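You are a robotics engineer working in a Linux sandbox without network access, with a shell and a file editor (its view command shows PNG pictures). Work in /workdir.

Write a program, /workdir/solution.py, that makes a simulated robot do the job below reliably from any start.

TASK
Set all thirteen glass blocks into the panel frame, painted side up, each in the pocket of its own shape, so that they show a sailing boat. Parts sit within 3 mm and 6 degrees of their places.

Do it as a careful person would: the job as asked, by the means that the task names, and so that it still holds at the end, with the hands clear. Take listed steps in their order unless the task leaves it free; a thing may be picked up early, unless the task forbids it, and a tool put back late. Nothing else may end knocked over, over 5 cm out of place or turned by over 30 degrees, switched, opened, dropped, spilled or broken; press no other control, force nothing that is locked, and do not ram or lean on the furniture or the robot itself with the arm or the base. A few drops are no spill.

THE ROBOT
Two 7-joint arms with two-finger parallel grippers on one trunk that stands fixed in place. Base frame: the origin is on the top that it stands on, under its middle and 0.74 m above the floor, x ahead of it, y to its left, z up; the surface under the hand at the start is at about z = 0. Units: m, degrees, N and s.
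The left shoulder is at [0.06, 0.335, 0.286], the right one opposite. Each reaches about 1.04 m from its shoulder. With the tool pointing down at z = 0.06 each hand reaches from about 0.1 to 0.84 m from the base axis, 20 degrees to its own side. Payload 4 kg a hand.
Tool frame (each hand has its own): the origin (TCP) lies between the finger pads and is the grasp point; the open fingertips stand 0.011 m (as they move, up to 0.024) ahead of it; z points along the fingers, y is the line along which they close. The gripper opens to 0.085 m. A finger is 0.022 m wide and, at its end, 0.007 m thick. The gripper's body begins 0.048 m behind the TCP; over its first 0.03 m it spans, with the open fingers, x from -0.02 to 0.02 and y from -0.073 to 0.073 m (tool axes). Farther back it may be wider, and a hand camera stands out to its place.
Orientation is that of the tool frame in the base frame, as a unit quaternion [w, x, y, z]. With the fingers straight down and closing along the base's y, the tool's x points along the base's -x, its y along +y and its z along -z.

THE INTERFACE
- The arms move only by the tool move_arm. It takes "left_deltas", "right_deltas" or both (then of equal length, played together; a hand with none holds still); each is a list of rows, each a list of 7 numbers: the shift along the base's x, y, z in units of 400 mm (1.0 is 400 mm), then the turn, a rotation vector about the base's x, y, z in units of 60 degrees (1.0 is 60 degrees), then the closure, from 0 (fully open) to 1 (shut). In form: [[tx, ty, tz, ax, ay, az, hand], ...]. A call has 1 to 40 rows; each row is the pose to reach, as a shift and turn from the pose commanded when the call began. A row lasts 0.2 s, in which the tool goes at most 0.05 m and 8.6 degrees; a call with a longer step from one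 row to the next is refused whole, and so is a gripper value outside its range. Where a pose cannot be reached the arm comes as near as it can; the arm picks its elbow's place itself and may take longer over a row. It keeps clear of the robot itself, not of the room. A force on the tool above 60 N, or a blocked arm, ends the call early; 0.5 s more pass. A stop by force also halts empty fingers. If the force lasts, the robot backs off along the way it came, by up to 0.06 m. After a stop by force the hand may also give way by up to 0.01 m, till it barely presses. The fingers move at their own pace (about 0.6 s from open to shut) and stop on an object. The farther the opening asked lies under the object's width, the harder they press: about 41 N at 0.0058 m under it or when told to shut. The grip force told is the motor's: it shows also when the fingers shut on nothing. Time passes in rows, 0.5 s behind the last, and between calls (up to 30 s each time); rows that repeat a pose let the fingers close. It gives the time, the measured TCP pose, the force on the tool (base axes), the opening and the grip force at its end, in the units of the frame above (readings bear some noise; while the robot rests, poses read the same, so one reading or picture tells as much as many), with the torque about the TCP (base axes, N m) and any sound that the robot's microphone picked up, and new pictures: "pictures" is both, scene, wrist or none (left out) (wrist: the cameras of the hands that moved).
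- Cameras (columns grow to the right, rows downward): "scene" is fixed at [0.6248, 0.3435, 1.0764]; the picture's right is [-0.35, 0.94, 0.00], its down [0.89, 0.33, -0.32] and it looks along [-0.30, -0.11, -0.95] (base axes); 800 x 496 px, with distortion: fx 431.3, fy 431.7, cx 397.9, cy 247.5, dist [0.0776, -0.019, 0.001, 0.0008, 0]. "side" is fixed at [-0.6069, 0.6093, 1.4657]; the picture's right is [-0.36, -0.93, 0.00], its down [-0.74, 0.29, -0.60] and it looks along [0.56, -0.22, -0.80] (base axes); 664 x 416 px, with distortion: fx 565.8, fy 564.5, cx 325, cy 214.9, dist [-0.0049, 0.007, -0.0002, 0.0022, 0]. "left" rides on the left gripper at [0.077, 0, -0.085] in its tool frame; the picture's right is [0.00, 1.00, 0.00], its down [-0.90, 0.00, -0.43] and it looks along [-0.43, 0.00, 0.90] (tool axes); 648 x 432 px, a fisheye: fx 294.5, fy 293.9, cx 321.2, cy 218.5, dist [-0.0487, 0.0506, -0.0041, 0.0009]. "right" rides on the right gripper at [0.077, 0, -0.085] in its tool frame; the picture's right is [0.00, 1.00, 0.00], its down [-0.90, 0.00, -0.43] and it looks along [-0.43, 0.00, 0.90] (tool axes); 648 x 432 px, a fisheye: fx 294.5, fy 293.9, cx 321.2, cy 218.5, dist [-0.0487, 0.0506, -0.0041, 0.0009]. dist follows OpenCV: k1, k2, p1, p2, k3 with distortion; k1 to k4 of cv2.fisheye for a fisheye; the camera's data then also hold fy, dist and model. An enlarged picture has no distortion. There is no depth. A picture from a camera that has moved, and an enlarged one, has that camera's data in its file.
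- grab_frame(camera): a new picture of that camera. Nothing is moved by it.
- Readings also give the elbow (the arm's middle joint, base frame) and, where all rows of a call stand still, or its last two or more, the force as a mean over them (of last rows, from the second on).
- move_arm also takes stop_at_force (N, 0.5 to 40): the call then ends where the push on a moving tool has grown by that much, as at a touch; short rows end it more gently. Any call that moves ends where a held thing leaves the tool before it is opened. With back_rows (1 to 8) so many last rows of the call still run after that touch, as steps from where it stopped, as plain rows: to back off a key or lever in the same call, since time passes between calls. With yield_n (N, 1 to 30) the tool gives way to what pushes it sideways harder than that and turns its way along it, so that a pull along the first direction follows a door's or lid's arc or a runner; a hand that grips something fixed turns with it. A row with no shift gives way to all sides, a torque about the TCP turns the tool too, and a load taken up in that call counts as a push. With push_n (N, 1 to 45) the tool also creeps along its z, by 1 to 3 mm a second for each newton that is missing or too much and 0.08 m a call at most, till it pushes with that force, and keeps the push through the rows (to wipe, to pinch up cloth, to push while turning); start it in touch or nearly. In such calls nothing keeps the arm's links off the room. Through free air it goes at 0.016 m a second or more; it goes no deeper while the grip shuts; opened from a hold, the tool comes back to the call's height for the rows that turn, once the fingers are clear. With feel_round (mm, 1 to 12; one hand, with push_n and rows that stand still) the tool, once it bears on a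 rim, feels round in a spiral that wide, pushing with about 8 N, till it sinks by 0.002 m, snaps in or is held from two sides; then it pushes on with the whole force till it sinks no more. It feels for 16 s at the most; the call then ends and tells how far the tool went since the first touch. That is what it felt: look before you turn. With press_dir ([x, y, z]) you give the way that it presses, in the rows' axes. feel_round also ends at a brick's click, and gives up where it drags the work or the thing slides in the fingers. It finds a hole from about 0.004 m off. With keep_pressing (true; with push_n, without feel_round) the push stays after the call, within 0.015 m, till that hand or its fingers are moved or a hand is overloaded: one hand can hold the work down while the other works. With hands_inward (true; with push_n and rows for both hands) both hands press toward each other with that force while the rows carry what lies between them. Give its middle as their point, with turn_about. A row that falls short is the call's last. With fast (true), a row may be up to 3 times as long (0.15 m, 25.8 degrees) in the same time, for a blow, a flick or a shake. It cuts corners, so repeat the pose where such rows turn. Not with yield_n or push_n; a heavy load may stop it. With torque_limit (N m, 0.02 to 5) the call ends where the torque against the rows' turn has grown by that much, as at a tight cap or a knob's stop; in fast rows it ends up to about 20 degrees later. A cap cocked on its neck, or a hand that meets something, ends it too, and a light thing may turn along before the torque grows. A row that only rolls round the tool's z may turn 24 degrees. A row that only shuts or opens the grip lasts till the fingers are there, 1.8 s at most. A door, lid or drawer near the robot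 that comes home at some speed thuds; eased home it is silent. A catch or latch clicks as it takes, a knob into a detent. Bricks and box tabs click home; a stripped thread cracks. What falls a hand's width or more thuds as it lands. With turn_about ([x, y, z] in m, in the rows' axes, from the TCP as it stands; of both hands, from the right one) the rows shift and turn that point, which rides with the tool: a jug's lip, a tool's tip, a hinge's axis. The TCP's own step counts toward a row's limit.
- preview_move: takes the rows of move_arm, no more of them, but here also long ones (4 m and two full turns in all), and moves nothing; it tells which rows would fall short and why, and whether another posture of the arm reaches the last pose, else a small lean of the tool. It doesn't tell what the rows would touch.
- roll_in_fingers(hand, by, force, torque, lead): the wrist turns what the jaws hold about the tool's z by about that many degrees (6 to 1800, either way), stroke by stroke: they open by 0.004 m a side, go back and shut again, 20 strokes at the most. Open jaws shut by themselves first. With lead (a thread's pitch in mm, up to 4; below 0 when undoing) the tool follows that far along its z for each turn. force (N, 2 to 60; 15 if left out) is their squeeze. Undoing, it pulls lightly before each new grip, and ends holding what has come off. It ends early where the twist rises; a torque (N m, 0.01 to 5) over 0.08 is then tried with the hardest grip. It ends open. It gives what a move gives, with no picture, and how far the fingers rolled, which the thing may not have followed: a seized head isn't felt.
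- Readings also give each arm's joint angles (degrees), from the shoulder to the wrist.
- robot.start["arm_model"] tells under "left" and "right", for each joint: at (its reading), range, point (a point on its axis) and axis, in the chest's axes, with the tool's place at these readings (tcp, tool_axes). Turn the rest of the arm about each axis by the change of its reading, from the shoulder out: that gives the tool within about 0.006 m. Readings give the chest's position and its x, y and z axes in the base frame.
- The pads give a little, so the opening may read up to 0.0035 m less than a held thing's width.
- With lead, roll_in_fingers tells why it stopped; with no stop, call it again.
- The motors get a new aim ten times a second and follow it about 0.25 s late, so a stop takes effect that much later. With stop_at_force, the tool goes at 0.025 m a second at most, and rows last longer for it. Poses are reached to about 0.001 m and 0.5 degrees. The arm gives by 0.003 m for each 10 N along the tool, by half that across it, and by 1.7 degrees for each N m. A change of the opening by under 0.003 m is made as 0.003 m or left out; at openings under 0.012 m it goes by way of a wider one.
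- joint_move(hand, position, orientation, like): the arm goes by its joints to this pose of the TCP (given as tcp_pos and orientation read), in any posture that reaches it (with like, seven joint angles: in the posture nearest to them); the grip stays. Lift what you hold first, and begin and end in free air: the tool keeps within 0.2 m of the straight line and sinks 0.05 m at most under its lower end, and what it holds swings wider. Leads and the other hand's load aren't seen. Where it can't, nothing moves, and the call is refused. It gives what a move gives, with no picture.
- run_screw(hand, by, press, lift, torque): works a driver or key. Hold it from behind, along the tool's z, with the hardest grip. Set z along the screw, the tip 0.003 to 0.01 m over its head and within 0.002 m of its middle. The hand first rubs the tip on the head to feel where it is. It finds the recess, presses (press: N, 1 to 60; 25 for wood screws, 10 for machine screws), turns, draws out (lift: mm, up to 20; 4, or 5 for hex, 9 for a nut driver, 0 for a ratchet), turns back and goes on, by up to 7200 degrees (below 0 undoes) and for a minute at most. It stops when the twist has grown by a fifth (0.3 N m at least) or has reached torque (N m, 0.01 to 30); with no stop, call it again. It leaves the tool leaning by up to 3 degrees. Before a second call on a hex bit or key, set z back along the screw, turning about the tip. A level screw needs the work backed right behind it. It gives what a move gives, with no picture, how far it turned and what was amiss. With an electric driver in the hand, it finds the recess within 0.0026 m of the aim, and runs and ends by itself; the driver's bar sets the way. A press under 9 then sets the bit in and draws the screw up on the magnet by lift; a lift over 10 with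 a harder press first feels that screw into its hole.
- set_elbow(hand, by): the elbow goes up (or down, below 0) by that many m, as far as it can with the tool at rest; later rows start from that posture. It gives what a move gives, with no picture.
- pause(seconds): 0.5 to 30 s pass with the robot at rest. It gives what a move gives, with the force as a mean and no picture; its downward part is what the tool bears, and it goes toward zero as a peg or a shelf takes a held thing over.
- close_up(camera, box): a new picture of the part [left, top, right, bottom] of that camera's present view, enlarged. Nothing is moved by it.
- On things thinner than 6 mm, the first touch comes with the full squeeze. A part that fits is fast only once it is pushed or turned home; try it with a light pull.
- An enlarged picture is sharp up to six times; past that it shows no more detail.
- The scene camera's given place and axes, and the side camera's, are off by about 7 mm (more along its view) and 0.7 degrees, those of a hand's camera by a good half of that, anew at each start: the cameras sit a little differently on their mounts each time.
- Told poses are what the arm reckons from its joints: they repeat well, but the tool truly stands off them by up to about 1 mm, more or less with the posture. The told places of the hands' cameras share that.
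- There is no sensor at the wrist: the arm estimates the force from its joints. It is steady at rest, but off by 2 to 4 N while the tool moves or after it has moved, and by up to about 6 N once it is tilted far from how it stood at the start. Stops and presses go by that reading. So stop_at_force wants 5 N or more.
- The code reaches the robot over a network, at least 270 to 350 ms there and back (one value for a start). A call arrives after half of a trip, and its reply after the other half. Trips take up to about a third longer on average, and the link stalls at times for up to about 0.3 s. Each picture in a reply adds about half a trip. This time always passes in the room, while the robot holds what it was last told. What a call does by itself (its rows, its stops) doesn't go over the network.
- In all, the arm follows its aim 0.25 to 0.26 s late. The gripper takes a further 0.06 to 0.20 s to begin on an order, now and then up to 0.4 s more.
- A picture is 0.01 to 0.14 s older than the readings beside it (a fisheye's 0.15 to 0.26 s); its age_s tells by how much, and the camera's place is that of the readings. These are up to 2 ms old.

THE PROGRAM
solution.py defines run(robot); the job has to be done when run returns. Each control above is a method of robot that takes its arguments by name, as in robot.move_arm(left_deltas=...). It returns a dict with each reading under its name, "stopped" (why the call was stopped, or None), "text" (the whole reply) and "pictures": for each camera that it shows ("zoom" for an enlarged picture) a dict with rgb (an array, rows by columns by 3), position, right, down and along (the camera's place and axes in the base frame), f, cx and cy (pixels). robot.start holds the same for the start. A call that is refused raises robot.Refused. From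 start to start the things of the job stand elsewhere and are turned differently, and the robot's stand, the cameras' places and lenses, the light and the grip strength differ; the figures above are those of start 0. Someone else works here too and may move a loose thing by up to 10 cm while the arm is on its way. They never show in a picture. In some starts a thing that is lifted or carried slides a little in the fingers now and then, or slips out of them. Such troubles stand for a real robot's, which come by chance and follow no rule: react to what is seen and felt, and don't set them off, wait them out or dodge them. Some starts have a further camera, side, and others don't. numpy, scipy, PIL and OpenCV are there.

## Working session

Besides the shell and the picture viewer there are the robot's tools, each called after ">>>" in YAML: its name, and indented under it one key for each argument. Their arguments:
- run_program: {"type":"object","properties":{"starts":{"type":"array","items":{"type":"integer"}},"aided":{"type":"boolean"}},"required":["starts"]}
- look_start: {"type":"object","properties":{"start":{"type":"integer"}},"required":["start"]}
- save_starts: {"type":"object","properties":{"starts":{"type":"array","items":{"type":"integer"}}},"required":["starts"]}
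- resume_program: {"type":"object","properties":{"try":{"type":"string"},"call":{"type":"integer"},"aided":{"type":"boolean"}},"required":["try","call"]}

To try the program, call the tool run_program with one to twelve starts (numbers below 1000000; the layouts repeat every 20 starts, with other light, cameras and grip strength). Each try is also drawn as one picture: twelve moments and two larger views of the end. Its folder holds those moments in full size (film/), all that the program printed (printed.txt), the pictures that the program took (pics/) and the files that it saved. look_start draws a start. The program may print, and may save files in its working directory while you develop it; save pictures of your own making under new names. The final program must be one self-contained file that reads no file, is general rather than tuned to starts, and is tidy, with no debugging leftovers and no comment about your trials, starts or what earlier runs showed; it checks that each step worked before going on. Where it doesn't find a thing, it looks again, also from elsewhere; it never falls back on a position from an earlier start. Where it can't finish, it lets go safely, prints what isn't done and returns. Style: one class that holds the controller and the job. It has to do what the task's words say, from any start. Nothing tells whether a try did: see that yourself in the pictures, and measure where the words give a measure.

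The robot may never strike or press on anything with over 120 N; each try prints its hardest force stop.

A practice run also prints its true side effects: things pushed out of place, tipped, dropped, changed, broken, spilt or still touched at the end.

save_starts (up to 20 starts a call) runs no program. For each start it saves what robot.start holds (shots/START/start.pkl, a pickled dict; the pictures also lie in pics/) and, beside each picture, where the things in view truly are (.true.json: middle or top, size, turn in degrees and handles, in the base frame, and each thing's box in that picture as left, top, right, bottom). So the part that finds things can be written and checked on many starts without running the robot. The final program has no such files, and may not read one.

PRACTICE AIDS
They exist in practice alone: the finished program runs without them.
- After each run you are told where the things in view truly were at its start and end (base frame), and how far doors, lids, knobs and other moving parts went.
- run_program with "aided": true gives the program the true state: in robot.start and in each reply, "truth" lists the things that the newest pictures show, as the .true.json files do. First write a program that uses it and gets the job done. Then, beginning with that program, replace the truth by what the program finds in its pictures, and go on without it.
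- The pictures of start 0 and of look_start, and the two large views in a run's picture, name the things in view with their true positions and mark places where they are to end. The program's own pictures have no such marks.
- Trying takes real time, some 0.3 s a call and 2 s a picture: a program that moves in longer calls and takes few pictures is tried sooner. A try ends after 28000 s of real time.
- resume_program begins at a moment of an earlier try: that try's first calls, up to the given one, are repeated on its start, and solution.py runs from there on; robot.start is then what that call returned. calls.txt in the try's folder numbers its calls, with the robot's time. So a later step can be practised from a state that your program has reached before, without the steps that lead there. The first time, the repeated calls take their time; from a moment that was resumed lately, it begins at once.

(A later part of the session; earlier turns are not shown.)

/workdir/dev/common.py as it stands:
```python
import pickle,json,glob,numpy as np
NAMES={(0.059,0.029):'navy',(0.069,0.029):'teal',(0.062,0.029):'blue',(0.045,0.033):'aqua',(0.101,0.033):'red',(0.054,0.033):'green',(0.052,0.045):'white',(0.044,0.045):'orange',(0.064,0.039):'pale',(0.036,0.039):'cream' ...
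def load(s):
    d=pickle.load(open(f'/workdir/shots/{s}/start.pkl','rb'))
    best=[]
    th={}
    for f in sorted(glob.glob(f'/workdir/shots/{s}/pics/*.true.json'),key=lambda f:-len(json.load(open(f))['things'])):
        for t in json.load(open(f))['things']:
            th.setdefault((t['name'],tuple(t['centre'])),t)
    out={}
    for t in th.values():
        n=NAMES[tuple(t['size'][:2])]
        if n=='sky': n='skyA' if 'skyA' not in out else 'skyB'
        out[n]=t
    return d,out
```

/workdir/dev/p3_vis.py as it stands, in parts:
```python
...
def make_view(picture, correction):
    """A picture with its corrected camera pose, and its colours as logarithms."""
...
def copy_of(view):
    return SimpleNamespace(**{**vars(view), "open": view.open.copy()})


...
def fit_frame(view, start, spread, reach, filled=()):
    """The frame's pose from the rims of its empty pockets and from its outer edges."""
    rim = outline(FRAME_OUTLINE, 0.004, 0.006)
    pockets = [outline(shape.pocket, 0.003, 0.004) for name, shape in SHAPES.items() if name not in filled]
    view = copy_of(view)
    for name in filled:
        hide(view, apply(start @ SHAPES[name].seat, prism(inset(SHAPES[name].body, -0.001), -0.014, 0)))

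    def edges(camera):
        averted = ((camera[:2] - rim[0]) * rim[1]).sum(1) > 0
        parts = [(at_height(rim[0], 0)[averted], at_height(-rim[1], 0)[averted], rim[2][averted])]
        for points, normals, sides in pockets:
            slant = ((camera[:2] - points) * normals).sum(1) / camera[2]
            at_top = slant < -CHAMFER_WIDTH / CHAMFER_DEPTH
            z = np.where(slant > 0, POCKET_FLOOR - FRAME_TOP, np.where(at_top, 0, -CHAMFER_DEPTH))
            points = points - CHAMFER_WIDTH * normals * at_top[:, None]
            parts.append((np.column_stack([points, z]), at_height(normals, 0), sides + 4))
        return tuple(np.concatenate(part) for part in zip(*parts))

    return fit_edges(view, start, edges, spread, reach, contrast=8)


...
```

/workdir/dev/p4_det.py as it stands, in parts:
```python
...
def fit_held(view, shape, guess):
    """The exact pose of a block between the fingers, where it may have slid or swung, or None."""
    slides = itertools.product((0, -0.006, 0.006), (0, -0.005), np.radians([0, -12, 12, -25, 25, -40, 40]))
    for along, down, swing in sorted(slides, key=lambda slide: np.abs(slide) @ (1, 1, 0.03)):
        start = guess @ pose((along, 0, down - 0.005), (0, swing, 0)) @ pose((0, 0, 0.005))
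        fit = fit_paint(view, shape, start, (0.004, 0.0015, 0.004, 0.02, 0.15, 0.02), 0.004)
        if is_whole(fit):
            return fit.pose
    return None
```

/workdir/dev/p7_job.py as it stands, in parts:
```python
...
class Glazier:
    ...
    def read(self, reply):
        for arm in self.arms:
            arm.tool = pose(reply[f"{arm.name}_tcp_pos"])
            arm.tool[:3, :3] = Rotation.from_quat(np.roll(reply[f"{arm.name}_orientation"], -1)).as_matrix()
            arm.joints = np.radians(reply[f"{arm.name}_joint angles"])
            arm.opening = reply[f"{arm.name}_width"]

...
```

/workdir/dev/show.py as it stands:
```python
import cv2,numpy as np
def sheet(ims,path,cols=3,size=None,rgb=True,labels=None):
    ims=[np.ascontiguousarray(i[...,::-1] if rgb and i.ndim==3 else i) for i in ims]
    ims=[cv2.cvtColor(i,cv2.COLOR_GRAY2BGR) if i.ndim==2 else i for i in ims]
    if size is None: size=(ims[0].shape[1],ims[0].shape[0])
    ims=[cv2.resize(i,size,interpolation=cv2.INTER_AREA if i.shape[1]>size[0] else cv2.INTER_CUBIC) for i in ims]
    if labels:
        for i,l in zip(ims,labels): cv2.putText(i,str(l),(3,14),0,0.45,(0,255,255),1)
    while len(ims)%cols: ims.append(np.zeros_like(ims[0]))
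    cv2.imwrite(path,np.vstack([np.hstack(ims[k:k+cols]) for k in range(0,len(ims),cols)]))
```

```bash
cd /workdir/runs/008_start4; grep -E "transfer|fit_held|= insert|SEATED|STOP|REFUSED|look_for|= lower|= take|find_frame ->" trace.txt | cut -c1-150 | awk '{k=$3 $4 $5 $6 $7; if(k==p){c++}else{if(c)print "     ... x" c; c=0; print}; p=k}' | head -150; cd /workdir/dev; cat > rl.py <<'E'
from lib import *
def recs(run):
    return pickle.load(open(glob.glob('/workdir/runs/%03d_*/views.pkl'%run)[0],'rb'))
def getview(r):
    p=dict(r['picture']); p['rgb']=cv2.imdecode(r['png'],1); v=make_view(p,r['correction']); v.open=cv2.imdecode(r['open'],0); v.wood=r['wood']; return v
def shown(v): return (v.rgb*np.where(v.open[...,None],1,[1,.7,1.0])).astype(np.uint8)
if __name__=='__main__':
    import sys
    R=recs(int(sys.argv[1])); I=list(map(int,sys.argv[2:]))
    n=len(I); cols=1 if n==1 else 2 if n<=4 else 3 if n<=6 else 4
    sheet([shown(getview(R[i])) for i in I],'/tmp/a.png',cols=cols,size=(600,600) if n<=6 else (440,440),labels=I)
E
```

```text
  0    0.0 = find_frame -> True 
 17   41.7 transfer navy plan(right kind=[0.0, 0.0, 0.0] gcost=0.00 turn=73 b=0 l=0 gap=0.050 cost=0.23 q=[20.0, 34.0, -0.0, 99.0, 0.0, 47.0, -10.0] g
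 23   55.4   = take -> True 
 25   60.7     = fit_held navy -> <424.1 97.2 65.8 y-97.0 t0.9> 
 27   65.2     = lower -> True 
 30   69.0         note navy <424.0 96.0 28.6 y-97.7 t0.2> SEATED (array([ 0.22, -0.38, -0.55]), array([ 0.02,  0.19, -0.4 ]))
 30   69.0   = insert -> True 
 30   69.0 transfer teal plan(right kind=[0.0, 0.0, 0.0] gcost=0.00 turn=-40 b=0 l=0 gap=0.050 cost=0.19 q=[66.0, 60.0, -0.0, 43.0, 0.0, 77.0, 57.0] g
 37   81.8   = take -> True 
 39   87.1     = fit_held teal -> <414.9 27.7 65.6 y-97.4 t1.8> 
 41   91.6     = lower -> True 
 44   95.3         note teal <415.5 26.7 28.7 y-96.6 t0.1> SEATED (array([ 0.26,  0.03, -0.26]), array([-0.05,  0.05,  0.74]))
 44   95.3   = insert -> True 
 44   95.3 transfer blue plan(right kind=[0.0, 0.0, 0.0] gcost=0.00 turn=-90 b=0 l=0 gap=0.045 cost=0.27 q=[47.0, 25.0, -0.0, 115.0, 0.0, 39.0, 126.0]
 50  108.0   = take -> True 
 52  113.2     = fit_held blue -> None 
 54  115.3     = fit_held blue -> <405.8 -43.9 71.3 y-97.6 t6.1> 
 56  117.1     = fit_held blue -> None 
 58  119.2     = fit_held blue -> <405.6 -43.9 71.0 y-97.4 t5.8> 
 60  124.0     = lower -> True 
 63  127.7         note blue <406.1 -43.9 28.8 y-96.9 t0.0> SEATED (array([-0.25,  0.27, -0.33]), array([ 0.02, -0.02,  0.35]))
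 63  127.7   = insert -> True (0.9s)
 63  127.7 transfer left sky plan(right kind=[0.0, 0.0, 0.0] gcost=0.00 turn=150 b=0 l=0 gap=0.048 cost=0.42 q=[79.0, 38.0, 29.0, 95.0, -23.0, 53.0, -
 69  144.7   = take -> True 
 72  154.4     = fit_held left sky -> None 
     ... x7
 87  172.6   = insert -> False (2.6s)
 90  184.9     move_arm right 3 [0.3007, 0.095, 0.0322] w 0.0449 F [0.9, -0.5, 0.8] g 19.1 q [76.1, 45.8, 25.0, 98.1, -26.9, 42.0, -106.3]  STOP stopp
 93  188.6 transfer left sky plan(right kind=[180.0, 0.0, 0.0] gcost=0.00 turn=-209 b=0 l=0 gap=0.048 cost=0.62 q=[42.0, 40.0, -29.0, 93.0, 23.0, 53.0
100  205.1   = take -> True 
103  214.8     = fit_held left sky -> None 
     ... x7
118  232.6   = insert -> False (2.3s)
121  244.9     move_arm right 3 [0.3001, 0.0947, 0.0316] w 0.0449 F [0.3, -0.9, 0.0] g 18.6 q [45.3, 47.2, -24.2, 96.9, 27.1, 41.8, 28.1]  STOP stoppe
124  248.6 transfer left sky plan(right kind=[0.0, -8.0, 0.0] gcost=0.35 turn=151 b=0 l=0 gap=0.047 cost=0.77 q=[57.0, 34.0, 2.0, 100.0, -12.0, 42.0, 
131  265.9   = take -> True 
134  275.6     = fit_held left sky -> None 
     ... x7
149  292.8   = insert -> False (2.1s)
152  305.2     move_arm right 3 [0.3007, 0.0926, 0.0322] w 0.0449 F [-0.5, -1.4, 0.1] g 19.1 q [55.3, 42.2, -0.9, 103.4, -12.1, 30.4, -114.0]  STOP st
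155  308.9 transfer left sky plan(right kind=[0.0, 8.0, 0.0] gcost=0.35 turn=151 b=0 l=0 gap=0.047 cost=0.75 q=[80.0, 41.0, 27.0, 89.0, -13.0, 59.0, -
161  319.0   = take -> True 
164  328.7     = fit_held left sky -> None 
     ... x7
179  347.0   = insert -> False (2.5s)
185  363.0 transfer left sky plan(right kind=[180.0, -8.0, 0.0] gcost=0.35 turn=-209 b=0 l=0 gap=0.047 cost=0.91 q=[64.0, 40.0, -1.0, 88.0, 7.0, 58.0,
192  381.0   = take -> True 
195  390.8     = fit_held left sky -> None 
     ... x7
210  407.7   = insert -> False (1.9s)
216  423.8 transfer left sky plan(right kind=[180.0, 8.0, 0.0] gcost=0.35 turn=-209 b=0 l=0 gap=0.047 cost=0.90 q=[36.0, 38.0, -31.0, 99.0, 18.0, 43.0
222  434.0   = take -> True 
225  443.8     = fit_held left sky -> None 
     ... x7
240  460.5   = insert -> False (2.0s)
246  476.4 transfer left sky plan(right kind=[180.0, 0.0, 0.0] gcost=0.60 turn=-209 b=0 l=0 gap=0.048 cost=1.05 q=[42.0, 40.0, -29.0, 93.0, 23.0, 53.0
252  485.7   = take -> True 
255  495.4     = fit_held left sky -> None 
     ... x7
270  511.8   = insert -> False (1.7s)
273  524.1     move_arm right 3 [0.2992, 0.0953, 0.0321] w 0.0449 F [0.4, -0.4, 1.2] g 18.7 q [45.1, 47.2, -24.8, 97.0, 27.5, 41.9, 28.8]  STOP stoppe
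276  527.8 transfer left sky plan(right kind=[0.0, 0.0, 0.0] gcost=0.60 turn=150 b=0 l=0 gap=0.048 cost=1.06 q=[60.0, 36.0, -0.0, 94.0, 0.0, 49.0, -12
283  545.7   = take -> True 
286  555.5     = fit_held left sky -> None 
     ... x7
301  572.2   = insert -> False (1.9s)
307  588.1 transfer left sky plan(right kind=[0.0, -16.0, 0.0] gcost=0.70 turn=150 b=0 l=0 gap=0.035 cost=1.10 q=[55.0, 32.0, 6.0, 106.0, -29.0, 38.0,
313  598.5   = take -> True 
316  608.2     = fit_held left sky -> <520.8 91.2 66.1 y-96.9 t1.0> 
318  612.9     = lower -> True 
321  616.5         note left sky <521.0 91.5 28.9 y-97.1 t0.3> SEATED (array([ 0.04,  0.45, -0.18]), array([-0.04,  0.31,  0.24]))
321  616.5   = insert -> True 
321  616.5 transfer white plan(left kind=[0.0, 0.0, 0.0] gcost=0.00 turn=108 b=0 l=0 gap=0.045 cost=0.48 q=[65.0, 43.0, -27.0, 87.0, 22.0, 56.0, -74.0
330  635.5   = take -> True 
332  640.8     = fit_held white -> <514.2 37.0 65.6 y-98.0 t0.8> 
334  645.3     = lower -> True 
337  649.0         note white <514.8 38.7 29.1 y-97.8 t0.2> SEATED (array([-0.43,  0.19,  0.12]), array([-0.  ,  0.15,  0.01]))
337  649.0   = insert -> True 
337  649.0 transfer orange plan(left kind=[0.0, 0.0, 0.0] gcost=0.00 turn=-60 b=0 l=0 gap=0.043 cost=0.25 q=[-6.0, 25.0, -0.0, 116.0, 0.0, 39.0, -137.
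344  660.6   = take -> True 
346  665.9     = fit_held orange -> None 
     ... x7
361  684.0   = insert -> False (2.4s)
363  692.0     move_arm left 3 [0.4339, 0.3661, 0.0325] w 0.0449 F [0.2, 0.8, 1.9] g 18.4 q [-5.3, 35.5, 0.6, 120.2, -0.9, 24.0, -136.3]  STOP stopped
366  695.7 transfer orange plan(left kind=[180.0, 0.0, 0.0] gcost=0.00 turn=-60 b=0 l=0 gap=0.044 cost=0.22 q=[-6.0, 25.0, -0.0, 116.0, 0.0, 39.0, 43.
372  713.2   = take -> True 
374  718.5     = fit_held orange -> <508.7 -13.6 64.9 y-98.7 t2.0> 
376  722.9     = lower -> True 
379  726.6         note orange <507.3 -14.6 29.3 y-97.0 t0.2> SEATED (array([-0.14, -0.3 ,  0.07]), array([ 0.07, -0.13,  0.84]))
379  726.6   = insert -> True 
379  726.6 transfer right sky plan(right kind=[180.0, 0.0, 0.0] gcost=0.00 turn=-153 b=0 l=0 gap=0.048 cost=0.56 q=[49.0, 35.0, -34.0, 106.0, 26.0, 47
388  746.2   = take -> True 
391  755.9     = fit_held right sky -> None 
     ... x7
406  774.1   = insert -> False (2.3s)
412  790.0 transfer right sky plan(right kind=[0.0, 0.0, 0.0] gcost=0.00 turn=-148 b=0 l=0 gap=0.048 cost=0.42 q=[49.0, 35.0, -34.0, 106.0, 26.0, 47.0
418  807.4   = take -> True 
421  817.0     = fit_held right sky -> <500.0 -65.1 65.8 y-97.3 t0.4> 
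423  821.6     = lower -> True 
426  825.3         note right sky <500.4 -65.8 28.9 y-97.2 t0.3> SEATED (array([-0.21,  0.24, -0.2 ]), array([0.  , 0.25, 0.04]))
426  825.3   = insert -> True 
426  825.3 transfer pale blue plan(left kind=[180.0, 0.0, 0.0] gcost=0.18 turn=-62 b=0 l=0 gap=0.050 cost=0.52 q=[63.0, 44.0, -0.0, 78.0, 0.0, 59.0, -
435  845.3   = take -> True 
437  850.5     = fit_held pale blue -> <573.4 76.4 66.0 y-97.3 t0.5> 
439  854.9     = lower -> True 
442  858.6         note pale blue <575.0 74.6 29.1 y-97.9 t0.0> SEATED (array([0.29, 0.29, 0.25]), array([ 0.02, -0.03, -0.13]))
442  858.6   = insert -> True 
442  858.6 transfer cream plan(left kind=[0.0, 0.0, 0.0] gcost=0.18 turn=135 b=0 l=0 gap=0.051 cost=0.55 q=[-6.0, 38.0, -30.0, 97.0, 24.0, 52.0, 19.0]
448  869.2   = take -> True 
450  874.5     = fit_held cream -> None 
     ... x7
465  892.5   = insert -> False (2.2s)
470  903.9 transfer cream plan(left kind=[180.0, 0.0, 0.0] gcost=0.18 turn=-226 b=0 l=0 gap=0.042 cost=0.84 q=[33.0, 37.0, 31.0, 98.0, -23.0, 52.0, -1
477  920.2   = take -> True 
480  929.9     = fit_held cream -> <567.7 21.6 65.9 y-98.1 t3.2> 
482  934.4     = lower -> True 
485  938.1         note cream <567.7 17.6 29.0 y-98.1 t0.1> SEATED (array([0.36, 0.46, 0.26]), array([ 0.01, -0.12, -0.37]))
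485  938.1   = insert -> True 
485  938.1 transfer yellow plan(right kind=[0.0, -8.0, 0.0] gcost=0.53 turn=90 b=0 l=0 gap=0.045 cost=0.94 q=[74.0, 64.0, 0.0, 34.0, -8.0, 83.0, -80.0
495  962.6   = take -> True 
497  967.9     = fit_held yellow -> <557.4 -50.1 66.5 y-98.2 t0.4> 
499  972.3     = lower -> True 
502  976.1         note yellow <557.6 -50.9 29.3 y-97.4 t0.0> SEATED (array([-0.13,  0.35, -0.19]), array([ 0.04, -0.  , -0.08]))
502  976.1   = insert -> True 
502  976.1 transfer aqua plan(right kind=[0.0, 0.0, 0.0] gcost=0.18 turn=18 b=0 l=0 gap=0.037 cost=0.44 q=[90.0, 34.0, -0.0, 97.0, 0.0, 49.0, -25.0] g
509  988.7   = take -> True 
511  993.9     = fit_held aqua -> <468.3 98.5 65.8 y-97.3 t0.2> 
513  998.3     = lower -> True 
516 1002.0         note aqua <469.6 97.6 28.7 y-97.3 t0.3> SEATED (array([ 0.95,  0.14, -1.54]), array([ 0.03,  0.25, -0.05]))
516 1002.0   = insert -> True 
516 1002.0 transfer red plan(right kind=[0.0, 0.0, 0.0] gcost=0.18 turn=10 b=0 l=0 gap=0.039 cost=0.31 q=[57.0, 66.0, 0.0, 30.0, -0.0, 84.0, 16.0] goa
522 1012.0   = take -> True 
524 1017.2     = fit_held red -> <459.1 24.1 65.4 y-97.3 t0.5> 
526 1021.6     = lower -> True 
529 1025.5         note red <459.1 22.8 28.8 y-96.9 t0.0> SEATED (array([ 0.34,  0.08, -0.16]), array([-0.04,  0.04,  0.39]))
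529 1025.5   = insert -> True 
529 1025.5 transfer green plan(left kind=[0.0, -16.0, 0.0] gcost=1.09 turn=168 b=0 l=0 gap=0.023 cost=2.36 q=[79.0, 34.0, -0.0, 101.0, 2.0, 61.0, 5.0]
538 1044.5   = take -> True 
541 1054.2     = fit_held green -> <448.8 -55.0 65.5 y-97.8 t0.5> 
543 1058.7     = lower -> True 
546 1062.6         note green <450.4 -55.8 29.0 y-97.2 t0.3> SEATED (array([-0.17,  0.36,  0.04]), array([0.  , 0.25, 0.59]))
546 1062.6   = insert -> True 
552 1065.6   look_for blue <406.4 -42.6 28.6 y-97.8 t0.1>
554 1070.7       note blue <407.2 -42.7 29.8 y-97.3 t0.4> SEATED (array([-0.48,  0.37,  0.96]), array([-0.01, -0.37,  0.43]))
554 1070.7   = look_for -> True 
554 1070.7   look_for yellow <558.1 -51.0 28.9 y-97.8 t0.0>
556 1073.6       note yellow <558.7 -49.7 30.4 y-97.9 t0.1> SEATED (array([-0.84,  0.11,  1.46]), array([ 0.11,  0.02, -0.06]))
556 1073.6   = look_for -> True 
556 1073.6   look_for green <449.9 -54.7 29.0 y-97.9 t0.0>
558 1077.9       note green <450.2 -54.7 29.7 y-96.9 t0.1> SEATED (array([-0.5 ,  0.37,  0.75]), array([-0.07, -0.01,  0.93]))
```

```bash
cd /workdir/dev; grep -B30 "fit_held" ../runs/008_start4/trace.txt | grep -E "view|fit_held" | awk '/view/{v=$4} /fit_held/{printf "%s:%s%s ", v,$5,($NF=="None"?"!":"")}'; echo; python3 rl.py 8 11 14 17 23 24 34 44 54 101 105 118 136
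```

```text
11:navy 14:teal 17:blue! 18:blue 19:blue! 20:blue 23:left! 24:left! 25:left! 26:left! 27:left! 28:left! 29:left! 30:left! 33:left! 34:left! 35:left! 36:left! 37:left! 38:left! 39:left! 40:left 43:left! 44:left! 45:left! 46:left! 47:left 48:left! 49:left! 50:left 53:left! 54:left! 55:left! 56:left! 57:left! 58:left! 59:left! 60:left! 63:left! 64:left! 65:left! 66:left 67:left! 68:left! 69:left! 70:left 73:left! 74:left! 75:left! 76:left 77:left! 78:left 79:left! 80:left 83:left! 84:left 85:left! 86:left 87:left! 88:left! 89:left! 90:left 93:left! 94:left! 95:left 96:left! 97:left 98:left! 99:left! 100:left! 103:left 106:white 109:orange! 110:orange! 111:orange! 112:orange! 113:orange! 114:orange! 115:orange! 116:orange! 119:orange 122:right! 123:right! 124:right! 125:right! 126:right! 127:right! 128:right! 129:right! 132:right 135:pale 138:cream! 139:cream! 140:cream! 141:cream! 142:cream! 143:cream! 144:cream! 145:cream! 148:cream 151:yellow 154:aqua 157:red 160:green 
```

View /tmp/a.png

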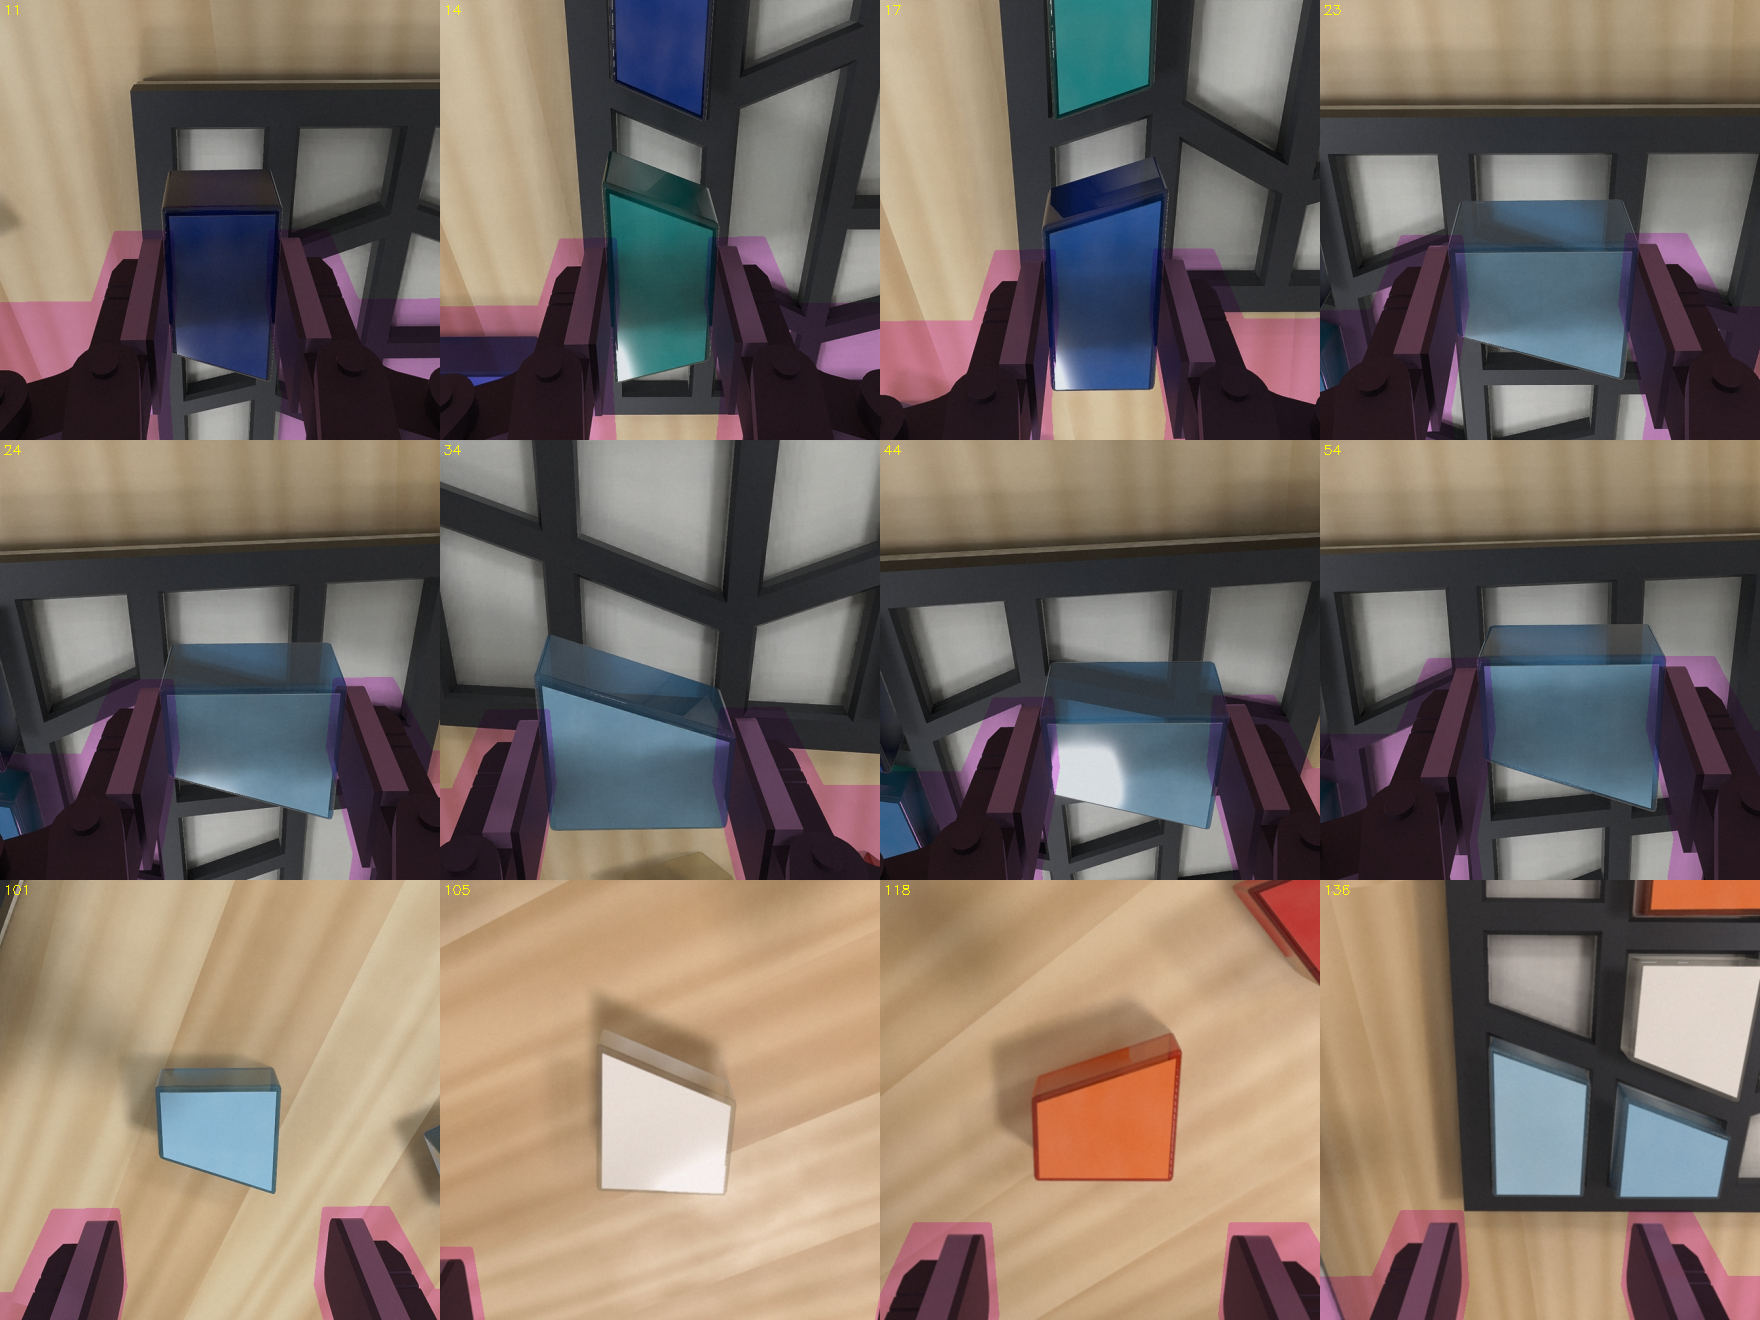

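```bash
cd /workdir/dev; python3 - <<'E'
s=open('p4_det.py').read()
s=s.replace('''    slides = itertools.product((0, -0.006''','''    view = copy_of(view)
    view.open[:] = 1
    slides = itertools.product((0, -0.006''')
open('p4_det.py','w').write(s)
E
awk '$1>425' ../runs/008_start4/trace.txt | grep -E "view|fit_frame|fit_resting" | cut -c1-200 | sed 's/= fit_frame <[^>]*>//' | head -120; python3 rl.py 8 154 155 160 161 162 163 164 165
```

```text
426  825.3         view 133 right zoom
426  825.3         = fit_resting right sky -> <500.4 -65.8 28.9 y-97.2 t0.3> 
426  825.3          -> fit(<492.3 14.9 15.2 y-97.3 t0.0> s=0.95 n=231 e=0.09 {1: 1.0, 2: 1.0, 4: 0.93, 5: 0.82, 6: 1.0, 7: 1.0}) 
431  838.4     view 134 left zoom
431  838.4     = fit_resting pale blue -> <312.2 -171.3 22.1 y-32.9 t0.1> 
437  850.5     view 135 left zoom
437  850.5      -> fit(<492.8 16.0 15.2 y-97.8 t0.0> s=0.66 n=60 e=0.06 {2: 1.0, 4: 0.0, 5: 0.96, 6: 0.0, 7: 0.93}) 
442  858.6         view 136 left zoom
442  858.6         = fit_resting pale blue -> <575.0 74.6 29.1 y-97.9 t0.0> 
442  858.6          -> fit(<493.0 15.8 14.8 y-97.8 t0.0> s=0.80 n=109 e=0.10 {2: 1.0, 3: 1.0, 4: 0.0, 5: 0.92, 6: 0.55, 7: 0.9}) 
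444  862.3     view 137 left zoom
444  862.3     = fit_resting cream -> <521.0 218.0 21.8 y128.8 t0.3> 
450  874.5     view 138 left zoom
450  874.5      -> fit(<493.5 16.0 15.7 y-97.8 t0.1> s=0.69 n=40 e=0.12 {2: 1.0, 4: 0.0, 6: 0.5, 7: 1.0}) 
452  876.5     view 139 left zoom
452  876.5      -> fit(<493.4 16.2 15.7 y-97.8 t0.1> s=0.94 n=58 e=0.15 {2: 1.0, 4: 1.0, 6: 0.69, 7: 1.0}) 
454  878.8     view 140 left zoom
454  878.8      -> fit(<493.6 14.7 14.1 y-97.7 t0.1> s=0.62 n=40 e=0.29 {2: 0.85, 4: 0.12, 6: 0.5, 7: 1.0}) 
456  881.0     view 141 left zoom
456  881.0      -> fit(<493.4 16.1 15.2 y-97.8 t0.0> s=0.70 n=37 e=0.07 {2: 1.0, 4: 0.0, 6: 0.4, 7: 1.0}) 
458  883.2     view 142 left zoom
458  883.2      -> fit(<493.5 16.1 15.4 y-97.8 t0.2> s=0.74 n=61 e=0.11 {2: 1.0, 4: 0.0, 5: 1.0, 6: 0.46, 7: 1.0}) 
460  885.7     view 143 left zoom
460  885.7      -> fit(<493.4 16.3 15.4 y-97.8 t0.0> s=0.92 n=58 e=0.11 {2: 1.0, 4: 1.0, 6: 0.62, 7: 1.0}) 
462  887.9     view 144 left zoom
462  887.9      -> fit(<493.8 15.4 14.6 y-97.6 t0.0> s=0.63 n=39 e=0.31 {2: 0.9, 4: 0.0, 6: 0.5, 7: 1.0}) 
464  890.2     view 145 left zoom
464  890.2      -> fit(<493.5 16.5 15.8 y-97.8 t0.1> s=0.75 n=38 e=0.11 {2: 1.0, 4: 0.0, 6: 0.56, 7: 1.0}) 
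470  903.9         view 146 left zoom
470  903.9         = fit_resting cream -> <521.9 218.6 21.7 y128.2 t0.2> 
473  913.5     view 147 left zoom
473  913.5     = fit_resting cream -> <522.0 218.4 21.4 y128.1 t0.3> 
480  929.9     view 148 left zoom
480  929.9      -> fit(<493.3 15.6 15.3 y-97.8 t0.0> s=0.56 n=48 e=0.08 {2: 1.0, 3: 1.0, 4: 0.0, 5: 0.92, 6: 0.0, 7: 1.0}) 
485  938.1         view 149 left zoom
485  938.1         = fit_resting cream -> <567.7 17.6 29.0 y-98.1 t0.1> 
485  938.1          -> fit(<493.3 15.7 14.7 y-97.8 t0.0> s=0.58 n=42 e=0.13 {2: 1.0, 4: 0.0, 6: 0.0, 7: 1.0}) 
491  955.7     view 150 right zoom
491  955.7     = fit_resting yellow -> <208.5 339.9 22.2 y172.7 t0.1> 
497  967.9     view 151 right zoom
497  967.9      -> fit(<492.1 14.9 14.9 y-97.3 t0.0> s=0.81 n=48 e=0.06 {1: 1.0, 2: 1.0, 4: 0.0, 5: 1.0, 6: 0.65, 7: 1.0}) 
502  976.1         view 152 right zoom
502  976.1         = fit_resting yellow -> <557.6 -50.9 29.3 y-97.4 t0.0> 
502  976.1          -> fit(<492.1 14.8 15.5 y-97.3 t0.0> s=0.97 n=116 e=0.06 {1: 1.0, 2: 1.0, 5: 0.92, 6: 0.92, 7: 1.0}) 
505  982.0     view 153 right zoom
505  982.0     = fit_resting aqua -> <54.9 144.0 21.9 y-116.8 t0.2> 
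511  993.9     view 154 right zoom
511  993.9      -> fit(<493.4 15.3 15.4 y-96.8 t0.0> s=0.72 n=51 e=0.32 {0: 1.0, 4: 0.0, 5: 0.92, 6: 0.73, 7: 1.0}) 
516 1002.0         view 155 right zoom
516 1002.0         = fit_resting aqua -> <469.6 97.6 28.7 y-97.3 t0.3> 
516 1002.0          -> fit(<493.2 15.6 16.1 y-97.3 t0.1> s=0.75 n=64 e=0.11 {0: 1.0, 4: 0.0, 6: 1.0, 7: 1.0}) 
518 1005.3     view 156 right zoom
518 1005.3     = fit_resting red -> <438.5 252.7 22.0 y-106.5 t0.1> 
524 1017.2     view 157 right zoom
524 1017.2      -> fit(<492.1 14.8 14.9 y-97.3 t0.0> s=0.93 n=57 e=0.04 {0: 1.0, 1: 1.0, 4: 0.0, 6: 0.0, 7: 1.0}) 
529 1025.5         view 158 right zoom
529 1025.5         = fit_resting red -> <459.1 22.8 28.8 y-96.9 t0.0> 
529 1025.5          -> fit(<492.3 15.2 14.9 y-97.3 t0.1> s=0.83 n=98 e=0.29 {0: 1.0, 1: 1.0, 4: 0.58, 5: 1.0, 6: 0.0, 7: 1.0}) 
534 1037.8     view 159 left zoom
534 1037.8     = fit_resting green -> <140.3 -28.6 21.8 y97.2 t0.1> 
541 1054.2     view 160 left zoom
541 1054.2      -> fit(<492.7 15.7 14.8 y-97.1 t0.1> s=0.83 n=34 e=0.43 {0: 0.89, 1: 1.0, 4: 0.89, 6: 0.44, 7: 1.0}) 
546 1062.6         view 161 left zoom
546 1062.6         = fit_resting green -> <450.4 -55.8 29.0 y-97.2 t0.3> 
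546 1062.6          -> fit(<494.0 14.7 15.0 y-97.8 t0.1> s=1.00 n=70 e=0.06 {0: 1.0, 1: 1.0}) 
548 1065.6   view 162 left zoom
548 1065.6    -> fit(<493.1 15.8 14.7 y-97.8 t0.1> s=0.91 n=137 e=0.07 {0: 1.0, 1: 1.0, 2: 1.0, 3: 0.74}) 
549 1065.6   view 163 left zoom
549 1065.6   = fit_resting navy -> <425.4 97.6 28.9 y-98.3 t0.3> 
549 1065.6   = fit_resting teal -> <416.1 27.9 28.6 y-97.1 t0.2> 
549 1065.6   = fit_resting blue -> None 
549 1065.6   = fit_resting left sky -> <522.5 92.5 29.1 y-97.6 t0.1> 
549 1065.6   = fit_resting white -> <514.9 38.7 29.1 y-97.8 t0.2> 
549 1065.6   = fit_resting orange -> None 
549 1065.6   = fit_resting right sky -> None 
549 1065.6   = fit_resting pale blue -> None 
549 1065.6   = fit_resting cream -> None 
549 1065.6   = fit_resting yellow -> None 
549 1065.6   = fit_resting aqua -> <471.1 99.1 29.0 y-97.8 t0.0> 
549 1065.6   = fit_resting red -> None 
549 1065.6   = fit_resting green -> None 
550 1065.6   view 164 left zoom
550 1065.6   = fit_resting blue -> None 
550 1065.6   = fit_resting orange -> <507.1 -14.6 28.7 y-97.0 t0.3> 
550 1065.6   = fit_resting right sky -> <500.7 -65.3 28.7 y-97.7 t0.4> 
550 1065.6   = fit_resting pale blue -> None 
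550 1065.6   = fit_resting cream -> None 
550 1065.6   = fit_resting yellow -> None 
550 1065.6   = fit_resting red -> <460.1 23.8 29.0 y-97.4 t0.2> 
550 1065.6   = fit_resting green -> None 
551 1065.6   view 165 left zoom
551 1065.6   = fit_resting blue -> None 
551 1065.6   = fit_resting pale blue -> None 
551 1065.6   = fit_resting cream -> <568.0 17.2 28.7 y-98.2 t0.2> 
551 1065.6   = fit_resting yellow -> None 
551 1065.6   = fit_resting green -> None 
552 1065.6   view 166 left zoom
552 1065.6   = fit_resting blue -> None 
552 1065.6   = fit_resting pale blue -> <575.5 74.4 29.2 y-97.9 t0.1> 
552 1065.6   = fit_resting yellow -> None 
552 1065.6   = fit_resting green -> None 
554 1070.7       view 167 left zoom
554 1070.7       = fit_resting blue -> <407.2 -42.7 29.8 y-97.3 t0.4> 
554 1070.7        -> fit(<493.5 15.3 14.9 y-97.8 t0.0> s=1.00 n=104 e=0.04 {0: 1.0, 1: 1.0, 3: 1.0}) 
556 1073.6       view 168 left zoom
556 1073.6       = fit_resting yellow -> <558.7 -49.7 30.4 y-97.9 t0.1> 
556 1073.6        -> fit(<494.0 15.9 15.0 y-97.9 t0.0> s=1.00 n=97 e=0.07 {1: 1.0, 2: 1.0}) 
558 1077.9       view 169 left zoom
558 1077.9       = fit_resting green -> <450.2 -54.7 29.7 y-96.9 t0.1> 
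558 1077.9        -> fit(<493.8 15.5 15.0 y-97.8 t0.0> s=1.00 n=127 e=0.08 {0: 1.0, 1: 1.0, 2: 1.0, 3: 1.0}) 
```

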